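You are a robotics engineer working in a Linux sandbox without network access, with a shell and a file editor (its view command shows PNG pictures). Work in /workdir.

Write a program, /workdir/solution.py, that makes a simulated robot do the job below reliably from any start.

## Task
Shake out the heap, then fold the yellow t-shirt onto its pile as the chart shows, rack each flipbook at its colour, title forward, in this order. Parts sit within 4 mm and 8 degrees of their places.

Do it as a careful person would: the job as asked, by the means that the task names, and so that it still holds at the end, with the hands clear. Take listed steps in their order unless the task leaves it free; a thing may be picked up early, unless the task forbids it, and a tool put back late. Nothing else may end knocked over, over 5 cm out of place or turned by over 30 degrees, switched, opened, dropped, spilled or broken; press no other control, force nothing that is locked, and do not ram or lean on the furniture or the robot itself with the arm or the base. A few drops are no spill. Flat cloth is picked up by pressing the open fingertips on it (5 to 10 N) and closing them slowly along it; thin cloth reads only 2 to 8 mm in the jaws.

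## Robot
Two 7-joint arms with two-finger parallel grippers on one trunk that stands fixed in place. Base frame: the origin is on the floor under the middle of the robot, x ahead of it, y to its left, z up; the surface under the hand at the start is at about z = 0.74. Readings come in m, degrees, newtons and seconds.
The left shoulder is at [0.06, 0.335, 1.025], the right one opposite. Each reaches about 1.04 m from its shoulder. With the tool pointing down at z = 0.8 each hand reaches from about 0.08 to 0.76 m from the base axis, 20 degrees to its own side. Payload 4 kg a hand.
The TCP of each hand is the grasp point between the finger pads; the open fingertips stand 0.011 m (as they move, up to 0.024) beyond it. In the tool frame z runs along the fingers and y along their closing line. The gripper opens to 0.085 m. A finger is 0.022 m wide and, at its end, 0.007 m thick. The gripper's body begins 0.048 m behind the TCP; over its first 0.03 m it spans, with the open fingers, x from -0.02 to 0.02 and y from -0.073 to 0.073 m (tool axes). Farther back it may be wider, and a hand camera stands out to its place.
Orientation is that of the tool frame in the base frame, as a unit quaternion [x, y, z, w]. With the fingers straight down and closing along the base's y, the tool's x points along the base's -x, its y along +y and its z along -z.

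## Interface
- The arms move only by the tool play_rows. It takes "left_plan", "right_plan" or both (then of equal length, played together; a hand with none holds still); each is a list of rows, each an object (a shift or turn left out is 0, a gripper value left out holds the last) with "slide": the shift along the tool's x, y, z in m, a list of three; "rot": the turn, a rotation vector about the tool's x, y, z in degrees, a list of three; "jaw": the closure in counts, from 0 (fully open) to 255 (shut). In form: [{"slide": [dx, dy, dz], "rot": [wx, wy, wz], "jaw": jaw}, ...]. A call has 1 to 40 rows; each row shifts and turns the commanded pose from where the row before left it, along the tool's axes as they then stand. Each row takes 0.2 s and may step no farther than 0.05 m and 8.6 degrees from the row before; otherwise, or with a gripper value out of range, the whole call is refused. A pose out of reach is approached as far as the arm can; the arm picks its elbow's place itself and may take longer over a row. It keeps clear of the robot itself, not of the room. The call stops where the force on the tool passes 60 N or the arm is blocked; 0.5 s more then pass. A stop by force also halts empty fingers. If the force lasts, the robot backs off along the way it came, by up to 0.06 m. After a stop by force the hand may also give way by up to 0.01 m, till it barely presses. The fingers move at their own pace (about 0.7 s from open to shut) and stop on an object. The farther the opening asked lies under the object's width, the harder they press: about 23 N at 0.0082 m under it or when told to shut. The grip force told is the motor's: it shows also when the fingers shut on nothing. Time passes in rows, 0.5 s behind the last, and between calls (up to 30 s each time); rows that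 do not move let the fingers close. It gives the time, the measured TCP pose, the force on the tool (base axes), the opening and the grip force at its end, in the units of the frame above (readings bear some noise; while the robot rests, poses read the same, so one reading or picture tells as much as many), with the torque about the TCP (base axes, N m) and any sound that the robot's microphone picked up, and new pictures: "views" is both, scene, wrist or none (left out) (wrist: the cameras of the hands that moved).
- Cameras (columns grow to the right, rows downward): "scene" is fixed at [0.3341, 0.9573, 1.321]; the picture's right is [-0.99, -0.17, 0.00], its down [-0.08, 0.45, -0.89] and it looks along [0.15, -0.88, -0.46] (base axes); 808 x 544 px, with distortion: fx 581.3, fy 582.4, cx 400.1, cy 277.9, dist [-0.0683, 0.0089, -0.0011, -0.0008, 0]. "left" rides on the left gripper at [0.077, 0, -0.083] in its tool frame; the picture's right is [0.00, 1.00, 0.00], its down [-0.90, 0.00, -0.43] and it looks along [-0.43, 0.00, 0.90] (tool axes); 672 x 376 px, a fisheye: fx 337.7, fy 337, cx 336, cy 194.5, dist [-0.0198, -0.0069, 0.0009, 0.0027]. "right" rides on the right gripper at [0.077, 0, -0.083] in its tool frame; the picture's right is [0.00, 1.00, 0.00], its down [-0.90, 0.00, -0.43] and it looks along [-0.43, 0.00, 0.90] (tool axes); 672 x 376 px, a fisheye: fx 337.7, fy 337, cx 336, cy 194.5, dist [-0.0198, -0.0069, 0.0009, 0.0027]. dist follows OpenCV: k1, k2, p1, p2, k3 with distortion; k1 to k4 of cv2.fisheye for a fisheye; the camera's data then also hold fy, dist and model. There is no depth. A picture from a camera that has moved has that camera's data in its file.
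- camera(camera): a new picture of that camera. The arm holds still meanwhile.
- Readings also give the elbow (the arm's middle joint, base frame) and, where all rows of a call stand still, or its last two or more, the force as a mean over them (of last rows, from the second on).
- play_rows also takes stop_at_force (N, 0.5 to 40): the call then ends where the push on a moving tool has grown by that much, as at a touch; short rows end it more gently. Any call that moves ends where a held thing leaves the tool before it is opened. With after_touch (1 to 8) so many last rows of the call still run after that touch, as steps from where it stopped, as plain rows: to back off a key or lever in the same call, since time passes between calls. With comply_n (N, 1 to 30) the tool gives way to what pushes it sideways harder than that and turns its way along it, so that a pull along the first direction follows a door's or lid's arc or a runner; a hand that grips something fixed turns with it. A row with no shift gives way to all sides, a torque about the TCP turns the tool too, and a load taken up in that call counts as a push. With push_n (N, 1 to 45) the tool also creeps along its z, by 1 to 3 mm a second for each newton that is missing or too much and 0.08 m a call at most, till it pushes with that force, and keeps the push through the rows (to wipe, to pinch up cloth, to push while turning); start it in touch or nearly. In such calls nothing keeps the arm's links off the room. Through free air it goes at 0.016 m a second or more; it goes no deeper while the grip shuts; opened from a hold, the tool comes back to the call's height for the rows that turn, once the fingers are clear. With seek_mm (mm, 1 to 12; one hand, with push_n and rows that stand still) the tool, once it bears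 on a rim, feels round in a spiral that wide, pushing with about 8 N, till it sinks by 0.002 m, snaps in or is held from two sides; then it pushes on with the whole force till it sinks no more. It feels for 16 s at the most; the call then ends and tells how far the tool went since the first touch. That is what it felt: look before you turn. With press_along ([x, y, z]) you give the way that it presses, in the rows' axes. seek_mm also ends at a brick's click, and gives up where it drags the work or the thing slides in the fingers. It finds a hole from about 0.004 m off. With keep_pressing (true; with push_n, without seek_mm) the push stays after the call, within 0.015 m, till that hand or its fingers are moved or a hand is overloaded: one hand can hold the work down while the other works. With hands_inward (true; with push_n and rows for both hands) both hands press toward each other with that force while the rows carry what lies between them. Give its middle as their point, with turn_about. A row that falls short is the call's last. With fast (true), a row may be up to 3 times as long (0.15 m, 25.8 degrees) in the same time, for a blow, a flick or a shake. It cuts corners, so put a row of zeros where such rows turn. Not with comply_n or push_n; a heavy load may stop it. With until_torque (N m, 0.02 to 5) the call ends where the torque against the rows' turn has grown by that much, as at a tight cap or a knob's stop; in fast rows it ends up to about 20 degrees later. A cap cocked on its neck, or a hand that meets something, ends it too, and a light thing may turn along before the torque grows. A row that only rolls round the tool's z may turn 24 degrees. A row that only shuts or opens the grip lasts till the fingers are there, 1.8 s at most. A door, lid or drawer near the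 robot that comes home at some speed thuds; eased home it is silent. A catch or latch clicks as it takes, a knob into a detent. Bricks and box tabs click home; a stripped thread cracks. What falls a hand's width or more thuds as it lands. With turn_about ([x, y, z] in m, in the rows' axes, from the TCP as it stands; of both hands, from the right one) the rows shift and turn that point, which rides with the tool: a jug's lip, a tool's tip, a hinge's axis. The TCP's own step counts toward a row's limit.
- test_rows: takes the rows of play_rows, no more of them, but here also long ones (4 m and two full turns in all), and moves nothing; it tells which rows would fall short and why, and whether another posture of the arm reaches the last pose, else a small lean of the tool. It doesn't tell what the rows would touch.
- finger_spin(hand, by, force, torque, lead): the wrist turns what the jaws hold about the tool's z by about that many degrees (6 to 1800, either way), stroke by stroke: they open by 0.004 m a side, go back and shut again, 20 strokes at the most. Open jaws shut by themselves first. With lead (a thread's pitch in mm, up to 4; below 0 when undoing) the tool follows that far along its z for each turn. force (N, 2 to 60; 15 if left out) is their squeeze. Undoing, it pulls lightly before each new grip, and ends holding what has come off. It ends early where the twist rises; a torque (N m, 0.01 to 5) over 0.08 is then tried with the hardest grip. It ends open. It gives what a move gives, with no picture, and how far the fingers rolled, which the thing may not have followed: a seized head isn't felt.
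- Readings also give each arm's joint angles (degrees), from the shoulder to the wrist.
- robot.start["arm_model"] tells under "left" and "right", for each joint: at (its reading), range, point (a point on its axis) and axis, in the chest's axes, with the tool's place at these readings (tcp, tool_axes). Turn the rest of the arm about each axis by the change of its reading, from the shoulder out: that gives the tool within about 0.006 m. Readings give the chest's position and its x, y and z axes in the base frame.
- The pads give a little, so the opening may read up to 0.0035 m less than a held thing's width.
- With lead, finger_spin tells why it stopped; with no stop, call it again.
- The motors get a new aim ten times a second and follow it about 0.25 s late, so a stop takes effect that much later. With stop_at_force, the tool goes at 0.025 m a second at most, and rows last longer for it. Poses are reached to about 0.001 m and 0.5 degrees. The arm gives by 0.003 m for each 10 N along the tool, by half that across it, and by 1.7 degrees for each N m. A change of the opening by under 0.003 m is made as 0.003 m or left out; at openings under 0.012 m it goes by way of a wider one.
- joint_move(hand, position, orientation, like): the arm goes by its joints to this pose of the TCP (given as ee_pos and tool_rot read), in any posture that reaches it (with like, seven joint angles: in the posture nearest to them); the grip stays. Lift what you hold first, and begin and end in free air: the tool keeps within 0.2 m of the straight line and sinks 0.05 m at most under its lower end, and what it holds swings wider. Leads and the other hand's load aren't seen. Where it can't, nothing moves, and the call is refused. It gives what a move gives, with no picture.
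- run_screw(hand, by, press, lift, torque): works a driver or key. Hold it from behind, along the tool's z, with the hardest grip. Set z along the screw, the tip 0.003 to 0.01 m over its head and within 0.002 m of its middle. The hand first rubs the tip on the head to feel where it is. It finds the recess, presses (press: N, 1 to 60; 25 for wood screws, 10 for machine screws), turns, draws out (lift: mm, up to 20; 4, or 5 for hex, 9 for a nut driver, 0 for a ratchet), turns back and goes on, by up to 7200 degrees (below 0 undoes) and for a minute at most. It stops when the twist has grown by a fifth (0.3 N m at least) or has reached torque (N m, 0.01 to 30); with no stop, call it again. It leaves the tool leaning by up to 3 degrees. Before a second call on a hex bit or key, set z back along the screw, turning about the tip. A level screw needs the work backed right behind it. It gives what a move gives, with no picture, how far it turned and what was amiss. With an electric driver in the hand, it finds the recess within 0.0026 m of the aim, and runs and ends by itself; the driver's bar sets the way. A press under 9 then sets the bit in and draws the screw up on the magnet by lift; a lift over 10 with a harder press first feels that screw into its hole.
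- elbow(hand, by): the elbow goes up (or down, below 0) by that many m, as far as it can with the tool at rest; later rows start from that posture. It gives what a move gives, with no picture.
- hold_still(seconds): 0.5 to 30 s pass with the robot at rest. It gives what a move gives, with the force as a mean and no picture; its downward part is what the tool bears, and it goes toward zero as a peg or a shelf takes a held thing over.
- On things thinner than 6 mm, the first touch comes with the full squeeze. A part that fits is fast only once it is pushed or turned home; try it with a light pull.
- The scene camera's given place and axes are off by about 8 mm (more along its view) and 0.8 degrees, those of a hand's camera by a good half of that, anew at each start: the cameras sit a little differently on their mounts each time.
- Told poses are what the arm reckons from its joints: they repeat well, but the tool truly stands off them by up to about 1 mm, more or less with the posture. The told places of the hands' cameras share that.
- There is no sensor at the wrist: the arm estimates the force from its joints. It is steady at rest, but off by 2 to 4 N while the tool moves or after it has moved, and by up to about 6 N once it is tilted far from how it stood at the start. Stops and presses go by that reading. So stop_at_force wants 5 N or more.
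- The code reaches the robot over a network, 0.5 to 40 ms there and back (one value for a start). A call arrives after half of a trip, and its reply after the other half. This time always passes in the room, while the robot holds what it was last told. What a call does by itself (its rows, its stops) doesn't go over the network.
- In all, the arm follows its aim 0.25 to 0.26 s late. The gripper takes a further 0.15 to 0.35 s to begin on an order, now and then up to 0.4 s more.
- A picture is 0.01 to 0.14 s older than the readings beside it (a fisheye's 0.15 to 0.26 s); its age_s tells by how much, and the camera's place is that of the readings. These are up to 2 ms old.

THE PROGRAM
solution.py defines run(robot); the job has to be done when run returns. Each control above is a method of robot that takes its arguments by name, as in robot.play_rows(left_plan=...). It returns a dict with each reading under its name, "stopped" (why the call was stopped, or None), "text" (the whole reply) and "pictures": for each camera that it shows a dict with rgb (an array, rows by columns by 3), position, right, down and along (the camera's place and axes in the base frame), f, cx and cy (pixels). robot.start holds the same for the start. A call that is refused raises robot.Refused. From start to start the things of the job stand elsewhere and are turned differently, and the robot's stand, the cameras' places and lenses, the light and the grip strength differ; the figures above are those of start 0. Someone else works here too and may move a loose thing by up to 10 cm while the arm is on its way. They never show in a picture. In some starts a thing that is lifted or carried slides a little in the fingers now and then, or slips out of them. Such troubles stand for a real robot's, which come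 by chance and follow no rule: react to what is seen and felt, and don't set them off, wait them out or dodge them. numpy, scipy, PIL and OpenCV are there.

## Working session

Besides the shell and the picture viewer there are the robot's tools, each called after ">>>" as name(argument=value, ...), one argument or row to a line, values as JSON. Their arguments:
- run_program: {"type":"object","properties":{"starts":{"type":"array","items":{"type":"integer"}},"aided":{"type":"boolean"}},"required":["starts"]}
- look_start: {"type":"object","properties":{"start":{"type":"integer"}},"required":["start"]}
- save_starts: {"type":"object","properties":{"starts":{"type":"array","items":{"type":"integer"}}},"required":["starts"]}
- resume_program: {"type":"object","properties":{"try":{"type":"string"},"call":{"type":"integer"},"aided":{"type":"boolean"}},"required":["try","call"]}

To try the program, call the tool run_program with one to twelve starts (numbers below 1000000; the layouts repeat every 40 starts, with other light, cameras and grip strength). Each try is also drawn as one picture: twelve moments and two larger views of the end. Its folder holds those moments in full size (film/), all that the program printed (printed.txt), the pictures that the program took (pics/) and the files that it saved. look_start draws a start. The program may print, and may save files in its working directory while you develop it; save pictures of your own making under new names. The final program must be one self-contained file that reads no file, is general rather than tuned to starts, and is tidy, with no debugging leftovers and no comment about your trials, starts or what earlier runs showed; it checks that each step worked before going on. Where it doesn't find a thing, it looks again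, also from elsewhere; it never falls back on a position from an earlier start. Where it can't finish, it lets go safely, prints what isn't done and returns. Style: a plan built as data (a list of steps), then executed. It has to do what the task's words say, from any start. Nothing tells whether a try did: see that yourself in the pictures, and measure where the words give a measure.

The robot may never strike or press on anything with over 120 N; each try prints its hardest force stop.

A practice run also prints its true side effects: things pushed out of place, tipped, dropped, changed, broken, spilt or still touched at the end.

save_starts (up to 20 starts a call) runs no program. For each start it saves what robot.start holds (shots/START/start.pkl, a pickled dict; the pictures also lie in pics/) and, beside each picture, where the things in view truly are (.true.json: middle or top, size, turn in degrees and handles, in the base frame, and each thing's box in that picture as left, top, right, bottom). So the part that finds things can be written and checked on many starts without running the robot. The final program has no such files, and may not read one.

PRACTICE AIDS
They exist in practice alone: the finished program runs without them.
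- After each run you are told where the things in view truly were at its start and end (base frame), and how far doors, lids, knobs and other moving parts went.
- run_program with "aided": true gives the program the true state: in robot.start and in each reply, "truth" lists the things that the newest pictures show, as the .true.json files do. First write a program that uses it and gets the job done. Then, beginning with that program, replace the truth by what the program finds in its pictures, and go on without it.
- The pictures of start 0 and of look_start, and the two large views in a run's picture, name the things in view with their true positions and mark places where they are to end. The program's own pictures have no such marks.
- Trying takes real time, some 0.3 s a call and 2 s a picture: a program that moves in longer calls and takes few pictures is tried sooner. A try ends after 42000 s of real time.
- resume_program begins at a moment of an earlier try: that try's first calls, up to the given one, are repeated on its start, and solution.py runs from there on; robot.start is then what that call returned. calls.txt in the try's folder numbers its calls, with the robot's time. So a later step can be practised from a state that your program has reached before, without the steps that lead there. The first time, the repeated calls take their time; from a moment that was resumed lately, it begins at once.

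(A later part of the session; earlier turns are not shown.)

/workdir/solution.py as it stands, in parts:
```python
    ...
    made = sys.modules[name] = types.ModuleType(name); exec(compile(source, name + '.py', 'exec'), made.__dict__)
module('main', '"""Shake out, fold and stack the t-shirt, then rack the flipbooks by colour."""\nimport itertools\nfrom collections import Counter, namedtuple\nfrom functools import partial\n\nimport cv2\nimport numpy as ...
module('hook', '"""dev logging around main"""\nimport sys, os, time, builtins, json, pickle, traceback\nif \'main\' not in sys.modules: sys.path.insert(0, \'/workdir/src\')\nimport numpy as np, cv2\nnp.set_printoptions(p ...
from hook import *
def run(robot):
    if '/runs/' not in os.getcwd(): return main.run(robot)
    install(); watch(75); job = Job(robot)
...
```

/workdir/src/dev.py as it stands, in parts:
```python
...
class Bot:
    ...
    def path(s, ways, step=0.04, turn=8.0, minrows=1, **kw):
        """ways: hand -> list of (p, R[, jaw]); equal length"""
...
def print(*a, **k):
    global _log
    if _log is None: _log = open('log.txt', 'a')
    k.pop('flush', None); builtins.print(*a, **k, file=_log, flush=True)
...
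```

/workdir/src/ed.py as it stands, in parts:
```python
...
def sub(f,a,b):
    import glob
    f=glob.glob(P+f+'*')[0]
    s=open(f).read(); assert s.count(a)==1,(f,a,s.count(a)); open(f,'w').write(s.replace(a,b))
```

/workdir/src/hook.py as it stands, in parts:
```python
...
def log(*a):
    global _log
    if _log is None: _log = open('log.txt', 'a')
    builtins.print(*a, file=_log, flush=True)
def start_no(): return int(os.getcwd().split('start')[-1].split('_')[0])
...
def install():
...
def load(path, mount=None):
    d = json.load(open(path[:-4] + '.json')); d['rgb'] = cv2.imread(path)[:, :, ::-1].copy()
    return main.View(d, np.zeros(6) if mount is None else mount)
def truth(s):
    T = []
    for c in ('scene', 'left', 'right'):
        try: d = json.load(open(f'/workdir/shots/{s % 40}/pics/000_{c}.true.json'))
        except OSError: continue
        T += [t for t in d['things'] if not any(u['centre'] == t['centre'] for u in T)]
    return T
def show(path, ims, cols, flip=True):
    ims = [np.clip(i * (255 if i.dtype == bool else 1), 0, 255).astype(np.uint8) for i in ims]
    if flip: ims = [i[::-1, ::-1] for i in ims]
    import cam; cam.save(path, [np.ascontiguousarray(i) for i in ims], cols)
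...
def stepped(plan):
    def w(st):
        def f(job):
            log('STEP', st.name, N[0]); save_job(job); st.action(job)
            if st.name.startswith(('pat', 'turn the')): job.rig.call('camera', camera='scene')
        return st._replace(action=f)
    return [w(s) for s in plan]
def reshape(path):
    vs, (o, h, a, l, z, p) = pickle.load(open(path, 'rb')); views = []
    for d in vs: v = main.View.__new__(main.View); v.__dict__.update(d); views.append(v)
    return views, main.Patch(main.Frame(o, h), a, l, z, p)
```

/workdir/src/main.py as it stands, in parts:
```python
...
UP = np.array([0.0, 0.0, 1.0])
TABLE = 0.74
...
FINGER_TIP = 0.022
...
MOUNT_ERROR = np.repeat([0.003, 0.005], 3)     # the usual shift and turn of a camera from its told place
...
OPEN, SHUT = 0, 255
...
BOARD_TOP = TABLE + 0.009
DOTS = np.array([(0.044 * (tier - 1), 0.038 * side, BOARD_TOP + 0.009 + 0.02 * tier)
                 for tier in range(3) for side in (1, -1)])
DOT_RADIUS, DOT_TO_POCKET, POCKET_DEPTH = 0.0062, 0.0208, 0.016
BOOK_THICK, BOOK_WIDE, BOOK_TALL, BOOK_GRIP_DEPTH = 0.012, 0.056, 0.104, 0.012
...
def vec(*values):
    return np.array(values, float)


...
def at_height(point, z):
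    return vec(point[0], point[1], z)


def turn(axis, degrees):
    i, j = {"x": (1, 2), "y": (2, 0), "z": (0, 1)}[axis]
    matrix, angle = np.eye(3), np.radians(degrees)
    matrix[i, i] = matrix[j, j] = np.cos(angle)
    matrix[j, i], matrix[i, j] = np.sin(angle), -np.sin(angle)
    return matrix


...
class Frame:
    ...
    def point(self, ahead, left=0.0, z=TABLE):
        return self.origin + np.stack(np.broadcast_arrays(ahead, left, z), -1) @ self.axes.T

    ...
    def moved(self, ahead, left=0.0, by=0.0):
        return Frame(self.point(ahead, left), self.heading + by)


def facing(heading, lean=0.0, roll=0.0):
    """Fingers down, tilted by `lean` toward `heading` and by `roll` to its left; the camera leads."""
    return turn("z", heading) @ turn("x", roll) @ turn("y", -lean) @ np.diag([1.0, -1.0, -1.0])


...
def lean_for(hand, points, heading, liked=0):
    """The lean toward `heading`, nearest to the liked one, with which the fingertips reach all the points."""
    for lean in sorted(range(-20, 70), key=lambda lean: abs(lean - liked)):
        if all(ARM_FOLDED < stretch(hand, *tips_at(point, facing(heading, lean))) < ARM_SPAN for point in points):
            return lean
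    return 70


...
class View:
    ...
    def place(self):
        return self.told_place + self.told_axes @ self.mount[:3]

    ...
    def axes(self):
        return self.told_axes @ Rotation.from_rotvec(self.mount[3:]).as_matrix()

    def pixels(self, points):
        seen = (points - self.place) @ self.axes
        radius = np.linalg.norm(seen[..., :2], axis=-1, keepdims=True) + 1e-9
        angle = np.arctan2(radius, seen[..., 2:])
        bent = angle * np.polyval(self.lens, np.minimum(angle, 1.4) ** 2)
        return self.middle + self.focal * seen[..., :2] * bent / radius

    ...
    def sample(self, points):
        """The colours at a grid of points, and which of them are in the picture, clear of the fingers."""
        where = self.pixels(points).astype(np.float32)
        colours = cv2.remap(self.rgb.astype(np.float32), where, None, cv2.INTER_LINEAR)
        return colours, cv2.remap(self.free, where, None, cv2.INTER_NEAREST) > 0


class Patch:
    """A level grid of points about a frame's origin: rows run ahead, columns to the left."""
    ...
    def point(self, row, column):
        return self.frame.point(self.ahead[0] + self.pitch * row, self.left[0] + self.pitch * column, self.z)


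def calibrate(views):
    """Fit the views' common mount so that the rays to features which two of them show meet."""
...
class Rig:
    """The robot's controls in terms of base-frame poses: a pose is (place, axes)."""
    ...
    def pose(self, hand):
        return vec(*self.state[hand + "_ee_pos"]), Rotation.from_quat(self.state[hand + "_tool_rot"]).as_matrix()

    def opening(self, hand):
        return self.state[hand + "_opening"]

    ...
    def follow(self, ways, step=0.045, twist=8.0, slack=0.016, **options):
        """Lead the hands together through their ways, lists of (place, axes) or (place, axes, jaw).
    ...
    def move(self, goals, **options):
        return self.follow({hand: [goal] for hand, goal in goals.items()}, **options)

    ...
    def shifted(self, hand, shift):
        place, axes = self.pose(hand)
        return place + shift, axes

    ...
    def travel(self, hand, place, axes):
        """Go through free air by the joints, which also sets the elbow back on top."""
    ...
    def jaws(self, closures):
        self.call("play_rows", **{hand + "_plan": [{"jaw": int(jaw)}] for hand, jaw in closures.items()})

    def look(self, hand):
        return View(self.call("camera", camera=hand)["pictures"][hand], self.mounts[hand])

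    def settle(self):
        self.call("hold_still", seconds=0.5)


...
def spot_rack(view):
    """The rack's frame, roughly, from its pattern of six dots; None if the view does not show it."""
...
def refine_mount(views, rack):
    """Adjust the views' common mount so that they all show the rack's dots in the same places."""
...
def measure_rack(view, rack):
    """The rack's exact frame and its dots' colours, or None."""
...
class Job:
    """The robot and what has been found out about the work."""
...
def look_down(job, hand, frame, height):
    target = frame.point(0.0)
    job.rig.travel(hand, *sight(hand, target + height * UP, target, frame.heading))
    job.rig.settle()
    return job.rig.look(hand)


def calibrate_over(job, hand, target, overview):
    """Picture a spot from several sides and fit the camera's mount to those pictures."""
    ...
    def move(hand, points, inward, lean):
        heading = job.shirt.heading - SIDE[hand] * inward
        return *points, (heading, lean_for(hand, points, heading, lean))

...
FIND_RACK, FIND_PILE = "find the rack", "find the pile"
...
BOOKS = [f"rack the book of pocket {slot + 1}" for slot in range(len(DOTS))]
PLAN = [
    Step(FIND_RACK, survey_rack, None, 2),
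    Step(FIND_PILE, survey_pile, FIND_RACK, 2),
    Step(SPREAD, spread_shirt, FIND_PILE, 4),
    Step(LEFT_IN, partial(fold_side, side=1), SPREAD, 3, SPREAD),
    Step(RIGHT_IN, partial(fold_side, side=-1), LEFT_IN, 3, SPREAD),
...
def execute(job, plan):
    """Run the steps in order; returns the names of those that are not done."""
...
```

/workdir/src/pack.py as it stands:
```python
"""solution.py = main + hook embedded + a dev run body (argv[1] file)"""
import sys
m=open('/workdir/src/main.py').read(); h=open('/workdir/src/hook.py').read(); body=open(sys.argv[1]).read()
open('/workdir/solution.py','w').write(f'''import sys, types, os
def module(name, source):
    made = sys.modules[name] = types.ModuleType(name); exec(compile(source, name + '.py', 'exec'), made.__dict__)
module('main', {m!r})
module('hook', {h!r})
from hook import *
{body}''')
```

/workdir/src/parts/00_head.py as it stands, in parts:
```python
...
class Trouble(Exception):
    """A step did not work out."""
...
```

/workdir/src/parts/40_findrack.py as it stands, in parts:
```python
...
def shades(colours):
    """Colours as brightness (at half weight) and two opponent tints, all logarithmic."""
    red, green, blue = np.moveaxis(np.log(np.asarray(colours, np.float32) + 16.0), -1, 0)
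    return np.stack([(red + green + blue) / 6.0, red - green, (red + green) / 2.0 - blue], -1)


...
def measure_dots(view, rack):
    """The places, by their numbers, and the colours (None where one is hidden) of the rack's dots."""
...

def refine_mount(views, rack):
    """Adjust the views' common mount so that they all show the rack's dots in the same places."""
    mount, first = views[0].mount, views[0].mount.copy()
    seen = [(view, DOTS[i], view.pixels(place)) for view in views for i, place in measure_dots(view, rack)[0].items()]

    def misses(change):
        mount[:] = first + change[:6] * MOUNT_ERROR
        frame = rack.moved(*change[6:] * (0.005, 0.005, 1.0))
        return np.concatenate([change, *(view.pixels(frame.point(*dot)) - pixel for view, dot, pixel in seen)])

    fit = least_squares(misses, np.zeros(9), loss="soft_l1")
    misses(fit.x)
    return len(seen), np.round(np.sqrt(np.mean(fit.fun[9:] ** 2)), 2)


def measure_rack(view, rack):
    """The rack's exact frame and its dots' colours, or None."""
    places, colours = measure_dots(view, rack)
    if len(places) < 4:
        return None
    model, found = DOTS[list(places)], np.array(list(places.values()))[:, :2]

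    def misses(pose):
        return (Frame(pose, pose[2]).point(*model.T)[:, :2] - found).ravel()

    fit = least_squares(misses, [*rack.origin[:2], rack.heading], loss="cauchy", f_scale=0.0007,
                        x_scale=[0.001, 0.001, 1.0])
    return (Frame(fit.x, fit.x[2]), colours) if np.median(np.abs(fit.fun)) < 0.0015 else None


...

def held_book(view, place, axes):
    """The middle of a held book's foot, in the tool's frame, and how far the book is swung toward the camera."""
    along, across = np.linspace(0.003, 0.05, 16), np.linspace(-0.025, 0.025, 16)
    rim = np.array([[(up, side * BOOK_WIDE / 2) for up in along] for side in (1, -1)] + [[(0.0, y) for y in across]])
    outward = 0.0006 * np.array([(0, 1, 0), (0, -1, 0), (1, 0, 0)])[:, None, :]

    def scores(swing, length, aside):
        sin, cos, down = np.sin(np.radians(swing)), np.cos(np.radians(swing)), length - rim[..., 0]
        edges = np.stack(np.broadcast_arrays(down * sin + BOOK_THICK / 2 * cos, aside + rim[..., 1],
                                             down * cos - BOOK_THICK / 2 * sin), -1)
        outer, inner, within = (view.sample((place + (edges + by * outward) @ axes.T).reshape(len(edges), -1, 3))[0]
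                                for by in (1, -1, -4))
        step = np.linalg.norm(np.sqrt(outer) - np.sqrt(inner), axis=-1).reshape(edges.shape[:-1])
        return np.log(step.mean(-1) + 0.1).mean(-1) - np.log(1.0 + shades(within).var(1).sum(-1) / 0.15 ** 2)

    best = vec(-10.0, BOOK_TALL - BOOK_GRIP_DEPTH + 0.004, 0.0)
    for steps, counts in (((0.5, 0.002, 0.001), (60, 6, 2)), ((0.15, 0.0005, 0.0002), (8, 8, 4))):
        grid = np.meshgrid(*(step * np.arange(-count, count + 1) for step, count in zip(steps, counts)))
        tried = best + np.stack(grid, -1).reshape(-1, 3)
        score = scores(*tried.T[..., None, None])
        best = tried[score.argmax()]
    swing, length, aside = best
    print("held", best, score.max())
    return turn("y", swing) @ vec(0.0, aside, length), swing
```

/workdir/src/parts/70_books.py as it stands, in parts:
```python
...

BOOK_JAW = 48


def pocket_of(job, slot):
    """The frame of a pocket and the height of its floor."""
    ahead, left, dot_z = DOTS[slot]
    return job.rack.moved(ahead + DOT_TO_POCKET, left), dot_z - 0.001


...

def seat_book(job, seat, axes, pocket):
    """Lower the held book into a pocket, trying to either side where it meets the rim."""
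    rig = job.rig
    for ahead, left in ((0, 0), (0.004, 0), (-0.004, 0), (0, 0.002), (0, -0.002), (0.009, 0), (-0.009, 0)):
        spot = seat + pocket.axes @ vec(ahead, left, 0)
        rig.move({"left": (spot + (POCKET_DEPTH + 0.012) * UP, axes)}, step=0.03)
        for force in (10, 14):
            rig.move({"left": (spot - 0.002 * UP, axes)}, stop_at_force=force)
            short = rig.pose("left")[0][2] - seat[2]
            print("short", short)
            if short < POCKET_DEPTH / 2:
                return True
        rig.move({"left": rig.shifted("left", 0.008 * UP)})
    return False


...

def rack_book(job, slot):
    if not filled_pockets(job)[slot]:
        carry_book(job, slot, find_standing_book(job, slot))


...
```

View /workdir/tmp/m.png

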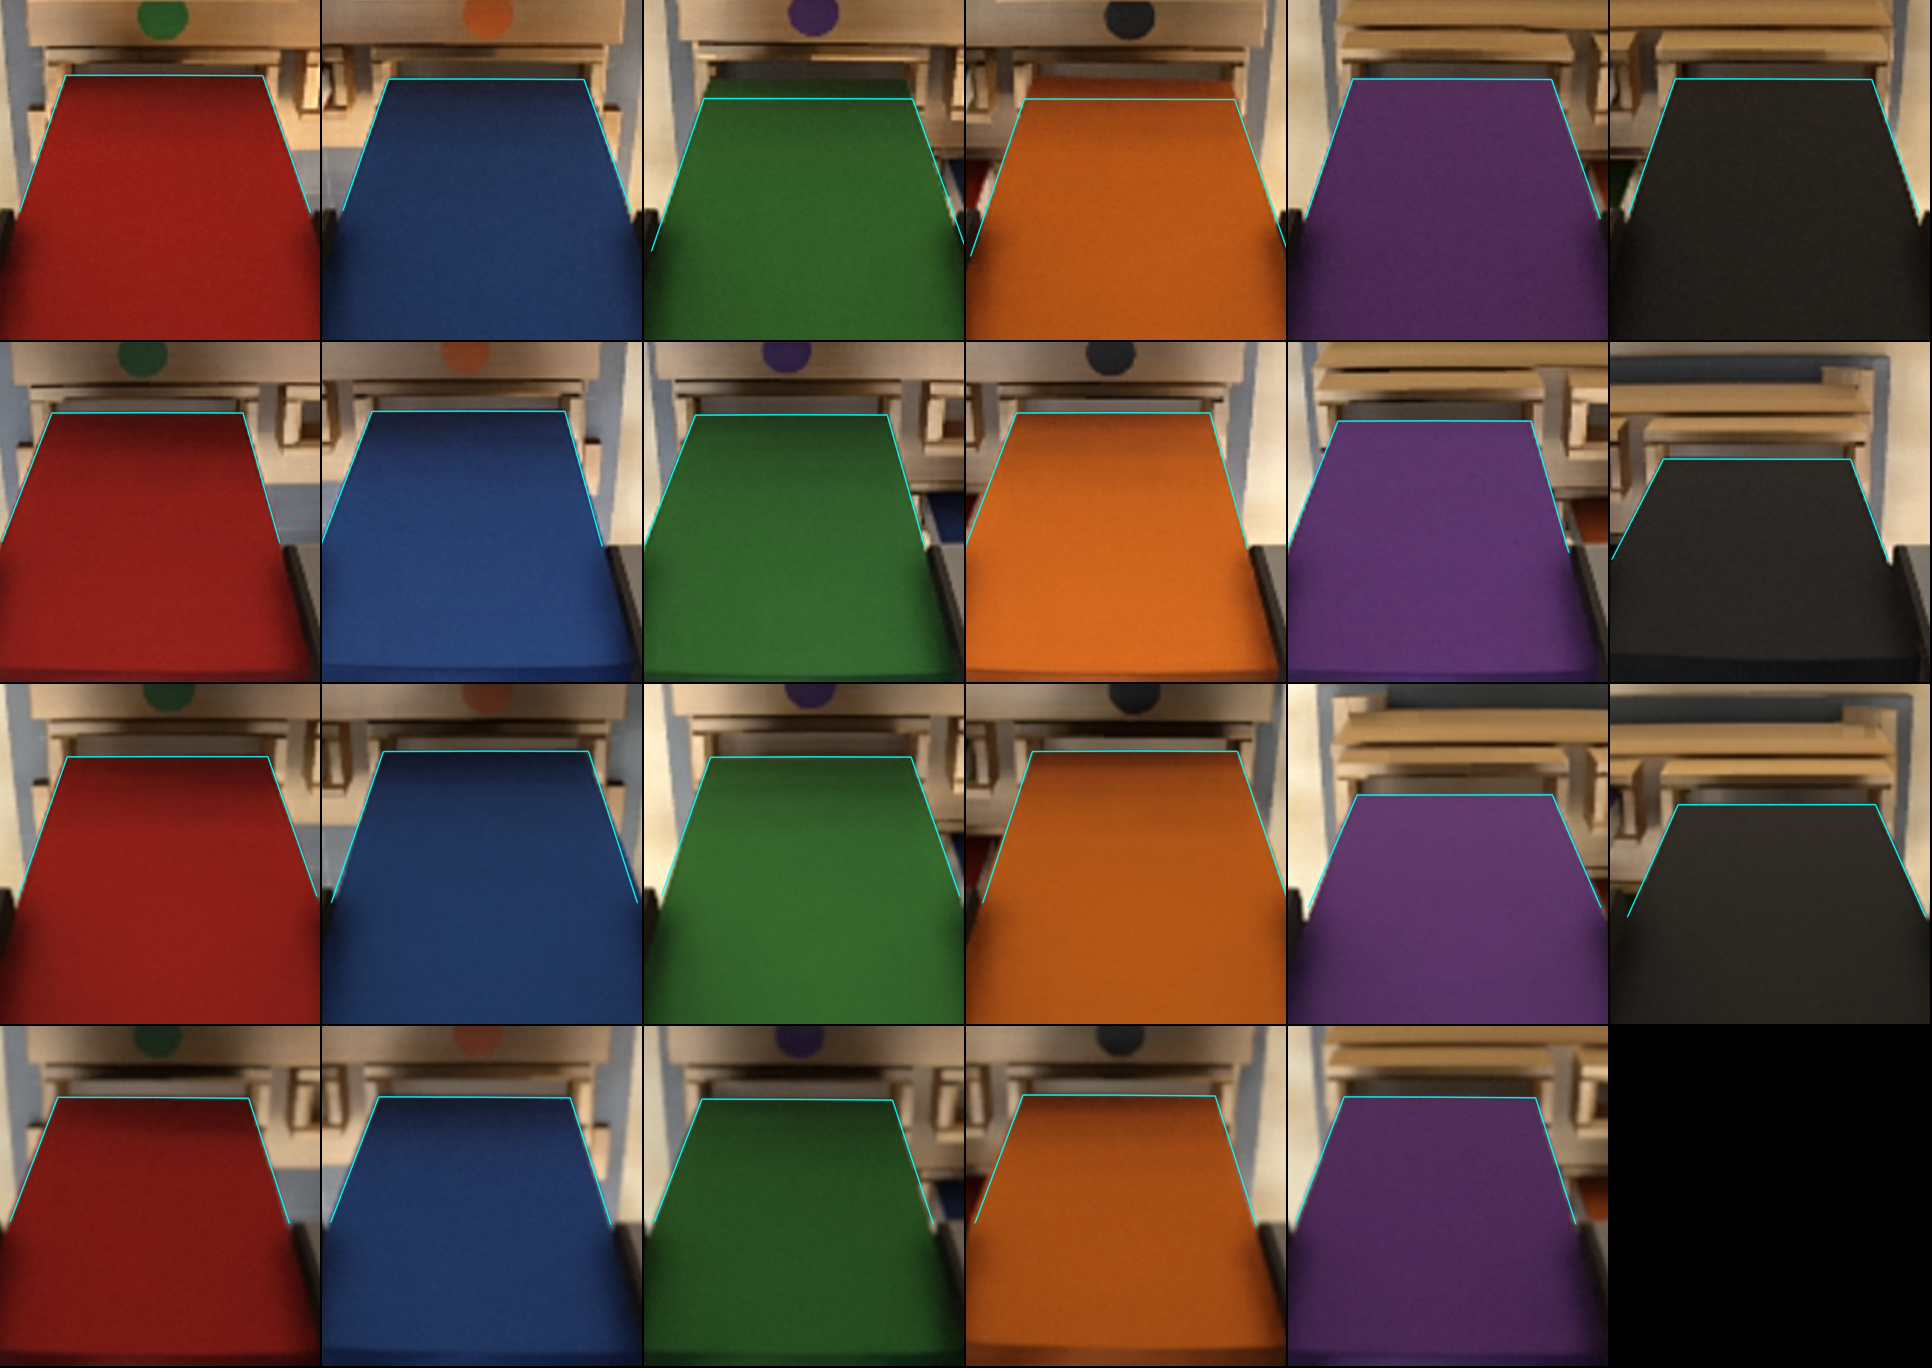

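```bash
cd /workdir/src; python3 - <<'EOF'
from ed import sub
import re
s=open('parts/40_findrack.py').read()
i=s.index('def held_book')
s=s[:i]+'''def held_book(view, place, axes):
    """The middle of a held book's foot, in the tool's frame, and how far the book is swung toward the camera."""
    half, hanging = BOOK_WIDE / 2 - 0.0005, BOOK_TALL - BOOK_GRIP_DEPTH
    sides = [[(up, side * half) for up in np.linspace(0.003, 0.05, 16)] for side in (1, -1)]
    ups, acrosses = np.moveaxis(sides + [[(0.0, y) for y in np.linspace(-0.025, 0.025, 16)]], -1, 0)
    outward = 0.0006 * np.array([(0, 1, 0), (0, -1, 0), (1, 0, 0)])[:, None, :]

    def scores(swing, length, aside):
        sin, cos, down = np.sin(np.radians(swing)), np.cos(np.radians(swing)), length - ups
        rim = np.stack([down * sin + BOOK_THICK / 2 * cos, aside + acrosses, down * cos - BOOK_THICK / 2 * sin], -1)
        outer, inner, within = (shades(view.sample((place + (rim + by * outward) @ axes.T).reshape(-1, 48, 3))[0])
                                for by in (1, -1, -4))
        steps = np.linalg.norm(outer - inner, axis=-1).reshape(rim.shape[:-1]).mean(-1)
        unlikely = np.log(1.0 + within.var(1).sum(-1) / 0.2 ** 2) + 12.0 * np.abs(length.ravel() - hanging)
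        return np.log(steps + 0.02).mean(-1) - unlikely

    best = vec(-10.0, hanging + 0.004, 0.0)
    for pitches, counts in (((0.5, 0.002, 0.001), (60, 6, 2)), ((0.15, 0.0005, 0.0002), (8, 8, 4))):
        grid = np.meshgrid(*(pitch * np.arange(-count, count + 1) for pitch, count in zip(pitches, counts)))
        tried = best + np.stack(grid, -1).reshape(-1, 3)
        score = scores(*tried.T[..., None, None])
        best = tried[score.argmax()]
    swing, length, aside = best
    print("held", best, score.max())
    return turn("y", swing) @ vec(0.0, aside, length), swing
'''
open('parts/40_findrack.py','w').write(s)
EOF
python3 build.py; cd ..;python3 tmp/t21.py 2>&1 | sed 's/np.float64//g' | paste - - | cut -c1-200
```

```text
runs/021_start2 (42, (0.16)) [-0.0003 -0.0012  0.0004  0.0015  0.002  -0.0025]	held [0.2    0.092  0.0004] -0.48441921174526215
    048_left.png lean -0.3 foot below tcp [ -0.1  -0.8 -92. ] 0.5s	held [-0.65    0.092   0.0004] -1.0494465231895447
    070_left.png lean -0.3 foot below tcp [ -1.5  -0.6 -92. ] 0.4s	held [-0.65    0.092   0.0002] -1.2562648355960846
    091_left.png lean -0.2 foot below tcp [ -1.3  -0.2 -92. ] 0.4s	held [-0.45    0.0915  0.0004] -0.9647152302265167
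    113_left.png lean 0.0 foot below tcp [ -0.7  -0.8 -91.5] 0.4s	held [-0.15    0.092   0.0004] -0.7910401364788413
    133_left.png lean -0.1 foot below tcp [ -0.4   0.2 -92. ] 0.4s	held [-0.5     0.092   0.0002] -1.0151756890118122
    154_left.png lean 0.0 foot below tcp [ -0.7  -0.1 -92. ] 0.4s	runs/021_start18 (42, (0.22)) [ 0.0055 -0.001  -0.0041 -0.0037  0.0006 -0.0007]
held [0.35  0.092 0.001] -0.4708147272467613	    048_left.png lean -0.1 foot below tcp [  0.4  -0.7 -92. ] 0.3s
held [0.65  0.092 0.001] -0.8956923186779022	    070_left.png lean -0.3 foot below tcp [  0.6  -0.8 -92. ] 0.4s
held [0.2    0.091  0.0012] -0.8279285038709641	    091_left.png lean -0.2 foot below tcp [  0.1  -0.8 -91. ] 0.3s
held [0.55   0.0915 0.001 ] -0.6567925093173981	    112_left.png lean -0.1 foot below tcp [  0.7  -1.3 -91.5] 0.3s
held [-1.      0.0915  0.0008] -0.7996712522059679	    132_left.png lean 0.8 foot below tcp [ -0.4  -0.6 -91.5] 0.4s
held [-8.45    0.0905  0.0008] -0.9975090407133103	    153_left.png lean 8.9 foot below tcp [  0.6  -0.6 -90.5] 0.4s
runs/021_start31 (42, (0.34)) [ 0.0003 -0.0029  0.0057 -0.0138 -0.0064  0.0006]	held [-0.35    0.092   0.0004] -0.5675602704286575
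    048_left.png lean -0.2 foot below tcp [ -0.9  -0.1 -92. ] 0.4s	held [ 0.8     0.092  -0.0006] -0.8892779350280762
    070_left.png lean -0.3 foot below tcp [  0.7   0.7 -92. ] 0.3s	held [-0.65    0.092   0.0002] -0.9448870867490768
    091_left.png lean -0.2 foot below tcp [ -1.3   0.2 -92. ] 0.3s	held [1.15   0.0905 0.0008] -0.8802296154499054
    112_left.png lean -0.3 foot below tcp [  1.4  -1.  -90.5] 0.4s	held [-7.5     0.092   0.0002] -0.8478012285195291
    133_left.png lean 7.0 foot below tcp [ -0.8  -0.4 -92. ] 0.3s	held [-8.7     0.089   0.0002] -1.346048745945096
    153_left.png lean 8.8 foot below tcp [  0.1   0.  -89. ] 0.3s	runs/021_start37 (42, (0.19)) [ 0.0021  0.0008 -0.0038  0.0014  0.0054 -0.0055]
held [-0.65    0.0925  0.    ] -0.6950145540237427	    048_left.png lean 0.2 foot below tcp [ -0.7   0.4 -92.5] 0.4s
held [-0.8    0.094  0.   ] -0.9677332451343537	    070_left.png lean 0.2 foot below tcp [ -1.   -0.2 -94. ] 0.3s
held [-1.     0.092  0.   ] -1.0230624675750732	    091_left.png lean -0.0 foot below tcp [ -1.7   0.7 -92. ] 0.3s
held [-0.15   0.092  0.   ] -1.0453821420669556	    112_left.png lean -0.2 foot below tcp [ -0.6   0.5 -92. ] 0.3s
held [-0.3     0.0925  0.    ] -0.9347048513069749	    132_left.png lean -0.1 foot below tcp [ -0.6  -0.1 -92.5] 0.3s
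```

```bash
cd /workdir; cat > tmp/t22.py <<'EOF'
import sys, glob; sys.path.insert(0,'/workdir/src')
from hook import *
run='runs/021_start2'
fs=sorted(glob.glob(run+'/pics/*_left.png'))[1:]
mount=np.zeros(6); views=[load(f,mount) for f in fs[:7]]
rough=spot_rack(views[6])
for _ in range(2): n=refine_mount(views,rough)
rack=measure_rack(views[6],rough)[0]
ims=[]
for f,slot in (('048',4),('070',5),('048',2)):
    v=load(run+'/pics/%s_left.png'%f,mount)
    a,l,z=DOTS[slot]
    p=Patch(rack.moved(a+DOT_TO_POCKET,l),0.02,0.04,z-0.001+POCKET_DEPTH,0.0001)
    im=v.sample(p.points)[0].copy()
    for y in (-0.028,0.028): im[::4,int(round((y+0.04)/0.0001))]=(0,255,255)
    for x in (-0.006,0.006): im[int(round((x+0.02)/0.0001)),::4]=(0,255,255)
    ims.append(im)
v=load(run+'/pics/088_left.png',mount)
p=Patch(rack.moved(-0.0752-0.08,-0.042),0.02,0.04,BOARD_TOP+0.014,0.0001)
im=v.sample(p.points)[0].copy()
for y in (-0.028,0.028): im[::4,int(round((y+0.04)/0.0001))]=(0,255,255)
for x in (-0.006,0.006): im[int(round((x+0.02)/0.0001)),::4]=(0,255,255)
ims.append(im)
show('tmp/m.png',ims,2)
EOF
python3 tmp/t22.py
```

```text
(no output)
```

View /workdir/tmp/m.png

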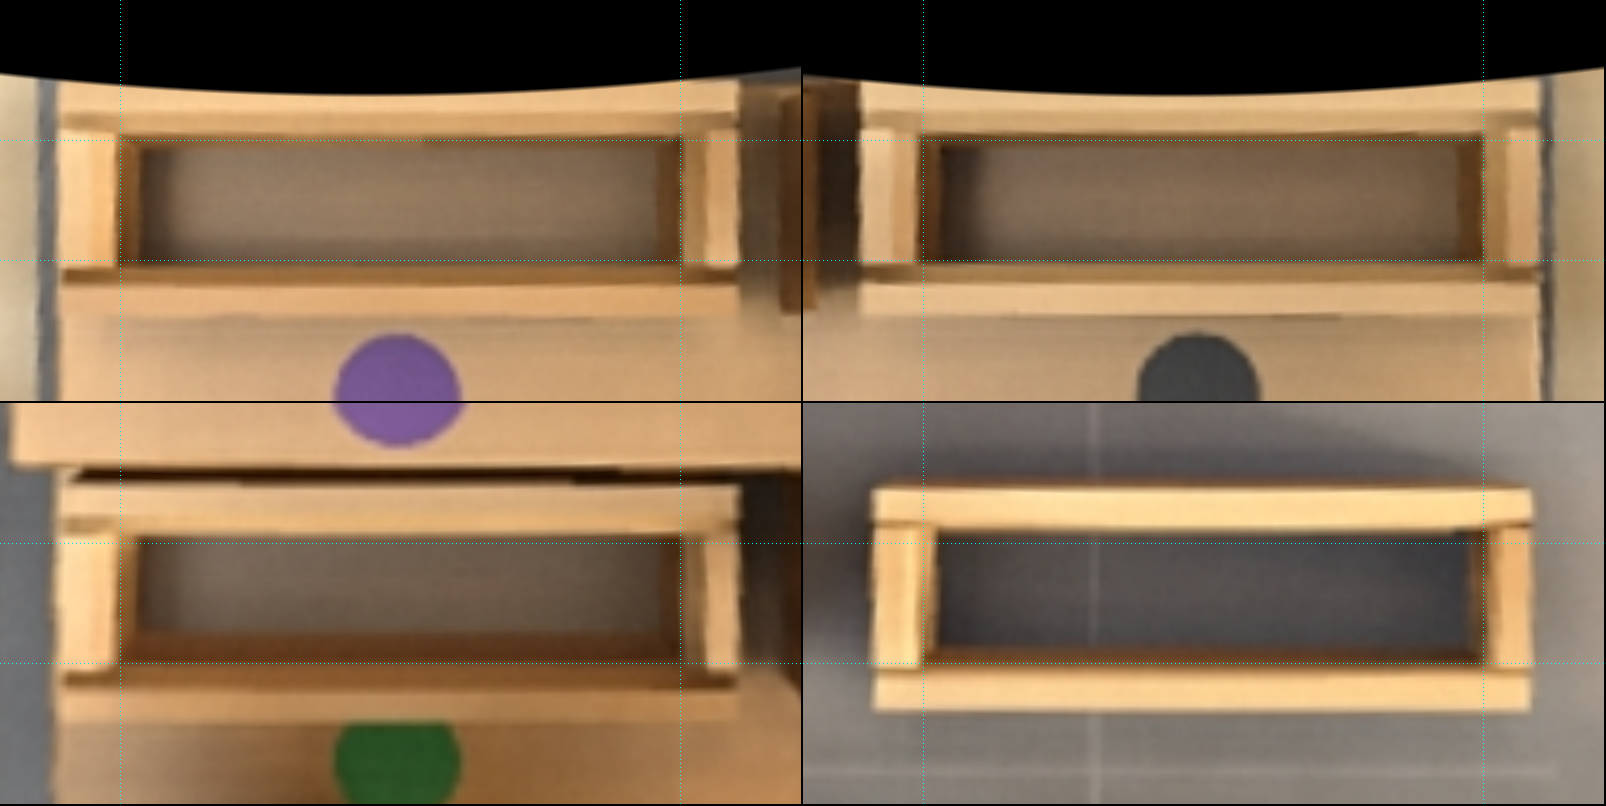

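```bash
cd /workdir/src; python3 - <<'EOF'
from ed import sub
s=open('parts/40_findrack.py').read()
i=s.index('def refine_mount'); j=s.index('def measure_rack')
s=s[:i]+'''def calibrate_by_dots(views, rack):
    """Fit the views' common mount so that they all show the rack in one place, and return that place."""
    mount = views[0].mount
    seen = [(view, DOTS[i], view.pixels(place)) for view in views for i, place in measure_dots(view, rack)[0].items()]

    def misses(scaled):
        mount[:] = scaled[:6] * MOUNT_ERROR
        frame = rack.moved(*scaled[6:] * (0.01, 0.01, 3.0))
        return np.concatenate([scaled, *(2 * (view.pixels(frame.point(*dot)) - pixel) for view, dot, pixel in seen)])

    scaled = least_squares(misses, np.zeros(9), loss="soft_l1").x
    print("dots", len(seen), np.sqrt(np.mean(misses(scaled)[9:] ** 2)) / 2, mount)
    mount[:] = scaled[:6] * MOUNT_ERROR
    return rack.moved(*scaled[6:] * (0.01, 0.01, 3.0))


'''+s[j:]
open('parts/40_findrack.py','w').write(s)
sub('40','12.0 * np.abs(length.ravel() - hanging)','((length.ravel() - hanging) / 0.025) ** 2')
sub('40','best = vec(-10.0, hanging + 0.004, 0.0)','best = vec(-10.0, hanging, 0.0)')
sub('40','(60, 6, 2)','(60, 7, 2)')
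sub('20','def calibrate(views):','def calibrate_by_features(views):')
sub('20','''    agreeing = int(np.sum(np.abs(misses(scaled)[6:]) < 1.0))
    if agreeing < 40:
        mount[:] = 0.0
    return agreeing >= 40
''','''    sound = np.sum(np.abs(misses(scaled)[6:]) < 1.0) >= 40 and np.abs(scaled).max() < 5.0
    mount[:] = scaled * MOUNT_ERROR * sound
''')
sub('60','''def calibrate_over(job, hand, target, overview):
    """Picture a spot from several sides and fit the camera's mount to those pictures."""
    views = [overview]
''','''def views_round(job, hand, target):
    """Pictures of a spot from several sides, to calibrate the camera with."""
    views = []
''')
sub('60','''    calibrate(views)
    print(hand, "mount", job.rig.mounts[hand])
''','''    return views
''')
sub('60','''            calibrate_over(job, "left", rough.point(-0.05, 0, TABLE + 0.05), view)
            measured = measure_rack(look_down(job, "left", rough.moved(-0.03), 0.34), spot_rack(view) or rough)
''','''            near = look_down(job, "left", rough.moved(-0.03), 0.34)
            rough = spot_rack(near)
        if rough:
            views = [view, near] + views_round(job, "left", rough.point(-0.05, 0, TABLE + 0.05))
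            measured = measure_rack(near, calibrate_by_dots(views, calibrate_by_dots(views, rough)))
''')
sub('60','''        calibrate_over(job, "right", rough.centre + vec(0.04, 0, 0), view)
''','''        calibrate_by_features([view] + views_round(job, "right", rough.centre + vec(0.04, 0, 0)))
        print("right mount", job.rig.mounts["right"])
''')
s=open('parts/70_books.py').read()
i=s.index('def seat_book'); j=s.index('def rack_book')
s=s[:i]+'''def seat_book(job, pocket, floor):
    """See how the book hangs and lower it upright into a pocket, trying to either side where it meets the rim."""
    rig = job.rig
    for ahead, left in ((0, 0), (0, 1.7), (0, -1.7), (2.5, 0), (-2.5, 0), (0, 3.5), (0, -3.5)):
        rig.settle()
        foot, swing = held_book(rig.look("left"), *rig.pose("left"))
        axes = facing(pocket.heading, -swing)
        seat = pocket.point(ahead / 1000, left / 1000, floor) - axes @ foot
        hover = seat + (POCKET_DEPTH + 0.007) * UP
        above = at_height(seat, max(rig.pose("left")[0][2], hover[2]))
        rig.follow({"left": [(above, axes), (hover, axes), (hover, axes)]}, step=0.03)
        for force, short in ((10, POCKET_DEPTH - 0.003), (16, 0.006)):
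            rig.move({"left": (seat - 0.003 * UP, axes)}, stop_at_force=force)
            height = rig.pose("left")[0][2] - seat[2]
            print("short", ahead, left, height)
            if height < 0.003 or height > short:
                break
        if height < 0.006:
            return
        rig.move({"left": rig.shifted("left", (POCKET_DEPTH + 0.015 - height) * UP)})
    raise Trouble("the book would not go into its pocket")


def let_book_go(job):
    job.rig.jaws({"left": BOOK_JAW + 12})
    job.rig.follow({"left": [job.rig.shifted("left", 0.07 * UP), (*job.rig.shifted("left", 0.08 * UP), OPEN)]})


def has_book(job):
    return abs(job.rig.opening("left") - BOOK_WIDE) < 0.006


def carry_book(job, slot, book):
    """Take a standing book by its width and put it into its pocket or, failing that, back."""
    rig = job.rig
    pocket, floor = pocket_of(job, slot)
    held = BOOK_TALL - BOOK_GRIP_DEPTH
    grip = book.point(0, 0, BOARD_TOP + held)
    over = pocket.point(0, 0, max(BOARD_TOP, floor - 0.02) + BOOK_TALL + 0.02 + held)
    lean = lean_for("left", [over - FINGER_TIP * UP], pocket.heading, BOOK_LEAN)
    take = facing(book.heading, lean)
    rig.travel("left", grip + 0.1 * UP, take)
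    rig.follow({"left": [(grip + 0.04 * UP, take, BOOK_JAW)] * 2})
    if rig.move({"left": (grip, take)}, stop_at_force=10):
        raise Trouble("the fingers met something beside the book")
    rig.jaws({"left": SHUT})
    if not has_book(job):
        raise Trouble("the book is not in the fingers")
    way = [(grip + 0.025 * UP, take), (at_height(grip, over[2]), take), (over, facing(pocket.heading, lean))]
    try:
        rig.follow({"left": way}, step=0.03)
        seat_book(job, pocket, floor)
    except Trouble:
        if has_book(job) and rig.state["left_gripper_force"] > 10:
            rig.follow({"left": way[::-1]}, step=0.03)
            rig.move({"left": (grip, take)}, stop_at_force=12)
            let_book_go(job)
        raise
    let_book_go(job)


'''+s[j:]
s=s.replace('BOOK_JAW = 48','BOOK_JAW = 48\nBOOK_LEAN = 8           # degrees; lets the camera see the back of a book that was leaning')
open('parts/70_books.py','w').write(s)
sub('64','if miss < 0.011 and max(corners) < 0.019:','if miss < 0.015 and max(corners) < 0.019:')
EOF
python3 build.py; cd ..; sed -i 's/for _ in range(2): n=refine_mount(views,rough)/n=calibrate_by_dots(views,calibrate_by_dots(views,rough))/' tmp/t21.py; python3 tmp/t21.py 2>&1 | grep "held\|dots" | cut -c1-200; cat tmp/lint.py | head -5; python3 tmp/lint.py; cat runs/021_start2/solution.py | tail -30
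```

```text
dots 42 0.1532358065687196 [-0.0003 -0.0012  0.0003  0.0013  0.0017 -0.0029]
dots 42 0.14751250392503146 [-0.0003 -0.0012  0.0003  0.0015  0.0018 -0.0029]
held [0.35   0.0915 0.0004] -0.48454890468120576
held [-0.65    0.092   0.0004] -1.048487901687622
held [-0.5     0.0915  0.0002] -1.252113067293167
held [-0.15    0.0905  0.0004] -0.9592436240673066
held [0.15   0.0905 0.0004] -0.7792134681403637
held [-0.35    0.0915  0.0002] -1.0096753954231739
dots 42 0.22121168419027837 [ 0.0056 -0.001  -0.004  -0.004   0.0005 -0.0009]
dots 42 0.22119336882695773 [ 0.0056 -0.0011 -0.0041 -0.0041  0.0005 -0.001 ]
held [0.35  0.092 0.001] -0.4750057980418205
held [0.65   0.0925 0.001 ] -0.887255661869049
held [0.35   0.0905 0.0012] -0.8198924349308014
held [0.7   0.091 0.001] -0.6430799094200135
held [-0.8     0.091   0.0008] -0.7944023859858513
held [-8.3     0.09    0.0008] -0.9888419813230633
dots 42 0.35037695838067934 [ 0.0003 -0.003   0.0057 -0.0137 -0.0065  0.0008]
dots 42 0.3470942754407467 [ 0.0003 -0.003   0.0056 -0.0138 -0.0066  0.0008]
held [-0.35    0.0925  0.0002] -0.5627943507671356
held [ 0.95    0.0915 -0.0006] -0.8946059874534606
held [-0.5     0.0915  0.0002] -0.9370295039653778
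held [1.35   0.09   0.0008] -0.8663131405353546
held [-7.35    0.0915  0.0002] -0.8482311011567711
held [-8.65    0.089   0.0002] -1.3242606001585722
dots 42 0.1982487920228003 [ 0.0021  0.0009 -0.0038  0.0015  0.0053 -0.0054]
dots 42 0.20207261618706202 [ 0.0021  0.0009 -0.0038  0.0015  0.0054 -0.0055]
held [-0.95    0.0935  0.0002] -0.6835537539482117
held [-0.85   0.094  0.   ] -0.9506400634288787
held [-1.3     0.0935  0.0002] -1.0183808641195298
held [0.15   0.0905 0.0002] -1.0395049439430237
held [-0.5    0.093  0.   ] -0.9257081904619933
import ast,sys,builtins,symtable,re
f=sys.argv[1] if sys.argv[1:] else '/workdir/src/main.py'; src=open(f).read(); top=symtable.symtable(src,f,'exec')
defined={s.get_name() for s in top.get_symbols() if s.is_assigned() or s.is_imported() or s.is_namespace()}
def walk(t):
    for s in t.get_symbols():
unused local sift calibrate_by_features
unused local slack follow
unused local first follow
unused local pitch spot_rack
unused local frame spot_rack
unused local maps spot_rack
unused local half book_face_score
unused local step book_face_score
unused local half held_book
unused local side held_book
unused local self straightened
unused local labels yellow_shapes
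unused local local through_collar
unused local point press_and_pinch
unused local jaw release
unused local job abreast
unused local stations abreast
unused local toe abreast
unused local spots let_go
unused local rig shake_and_lay
unused local lift shake_and_lay
unused local hang shake_and_lay
unused local hem shake_out
unused local side fold_over
unused local lean fold_alone
unused local lift stack_shirt
unused local lay stack_shirt
unused local jaw pat_shirt
unused local above pat_shirt
unused linear_sum_assignment
long [681, 999, 1020, 1022, 1158]
import sys; sys.path.insert(0,'/workdir/src')
from hook import *
def run(robot):
    install(); job = Job(robot); rig = job.rig
    try:
        k = np.array([t for t in truth(start_no()) if t['name']=='sales rack board'][0]['centre'])
        look_down(job, 'right', Frame(vec(0.6, -0.35)), 0.52)
        survey_rack(job); log('RACK', job.rack.origin - k, job.rack.heading)
        for slot in range(6):
            log('RACKED?', is_racked(job, slot), job.rack.origin - k)
            carry_book(job, slot, find_standing_book(job, slot))
        for slot in range(6): log('RACKED?', is_racked(job, slot))
    except Exception: log(traceback.format_exc())
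```

```bash
cd /workdir; cat > tmp/body_books.py <<'EOF'
def run(robot):
    if '/runs/' not in os.getcwd(): return main.run(robot)
    install(); job = Job(robot); rig = job.rig; s = start_no()
    k = np.array([t for t in truth(s) if t['name']=='sales rack board'][0]['centre'])
    inner = main.Rig.call
    def call(self, control, **kw):
        out = inner(self, control, **kw)
        if control == 'camera' and sys._getframe(2).f_code.co_name == 'seat_book' or control == 'camera' and sys._getframe(3).f_code.co_name in ('check_rack', 'find_standing_book', 'filled_pockets'):
            log('       BOOKS', [(np.round(1000*(np.array(t['centre'])-k)).astype(int).tolist(), t['tilt'], t['yaw']) for t in out.get('truth') or [] if 'flip' in t['name']])
        return out
    main.Rig.call = call
    # dev: pivot some books in the fingers
    jaws = main.Rig.jaws; count = [0]
    def jaws2(self, c):
        jaws(self, c)
        if s % 3 == 0 and sys._getframe(1).f_code.co_name == 'carry_book':
            count[0] += 1; d = {2: 0.02, 4: -0.02, 5: 0.03}.get(count[0])
            if d:
                log('PIVOT', d); p, a = self.pose('left')
                self.follow({'left': [(p + vec(0, 0, 0.008), a), (p + vec(d, 0, 0.008), a), (p + vec(d, 0, 0.008), a), (p + vec(d, 0, 0.03), a)]}, step=0.008)
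    main.Rig.jaws = jaws2
    try:
        plan = [st for st in PLAN if st.needs in (None, FIND_RACK) and st.name != FIND_PILE]
        log('UNDONE', execute(job, stepped(plan))); log('RACK', job.rack.origin - k - (0.0752, 0, 0), job.rack.heading)
    except Exception: log(traceback.format_exc())
EOF
python3 src/pack.py tmp/body_books.py; python3 -c "import solution"
```

```text
(no output)
```

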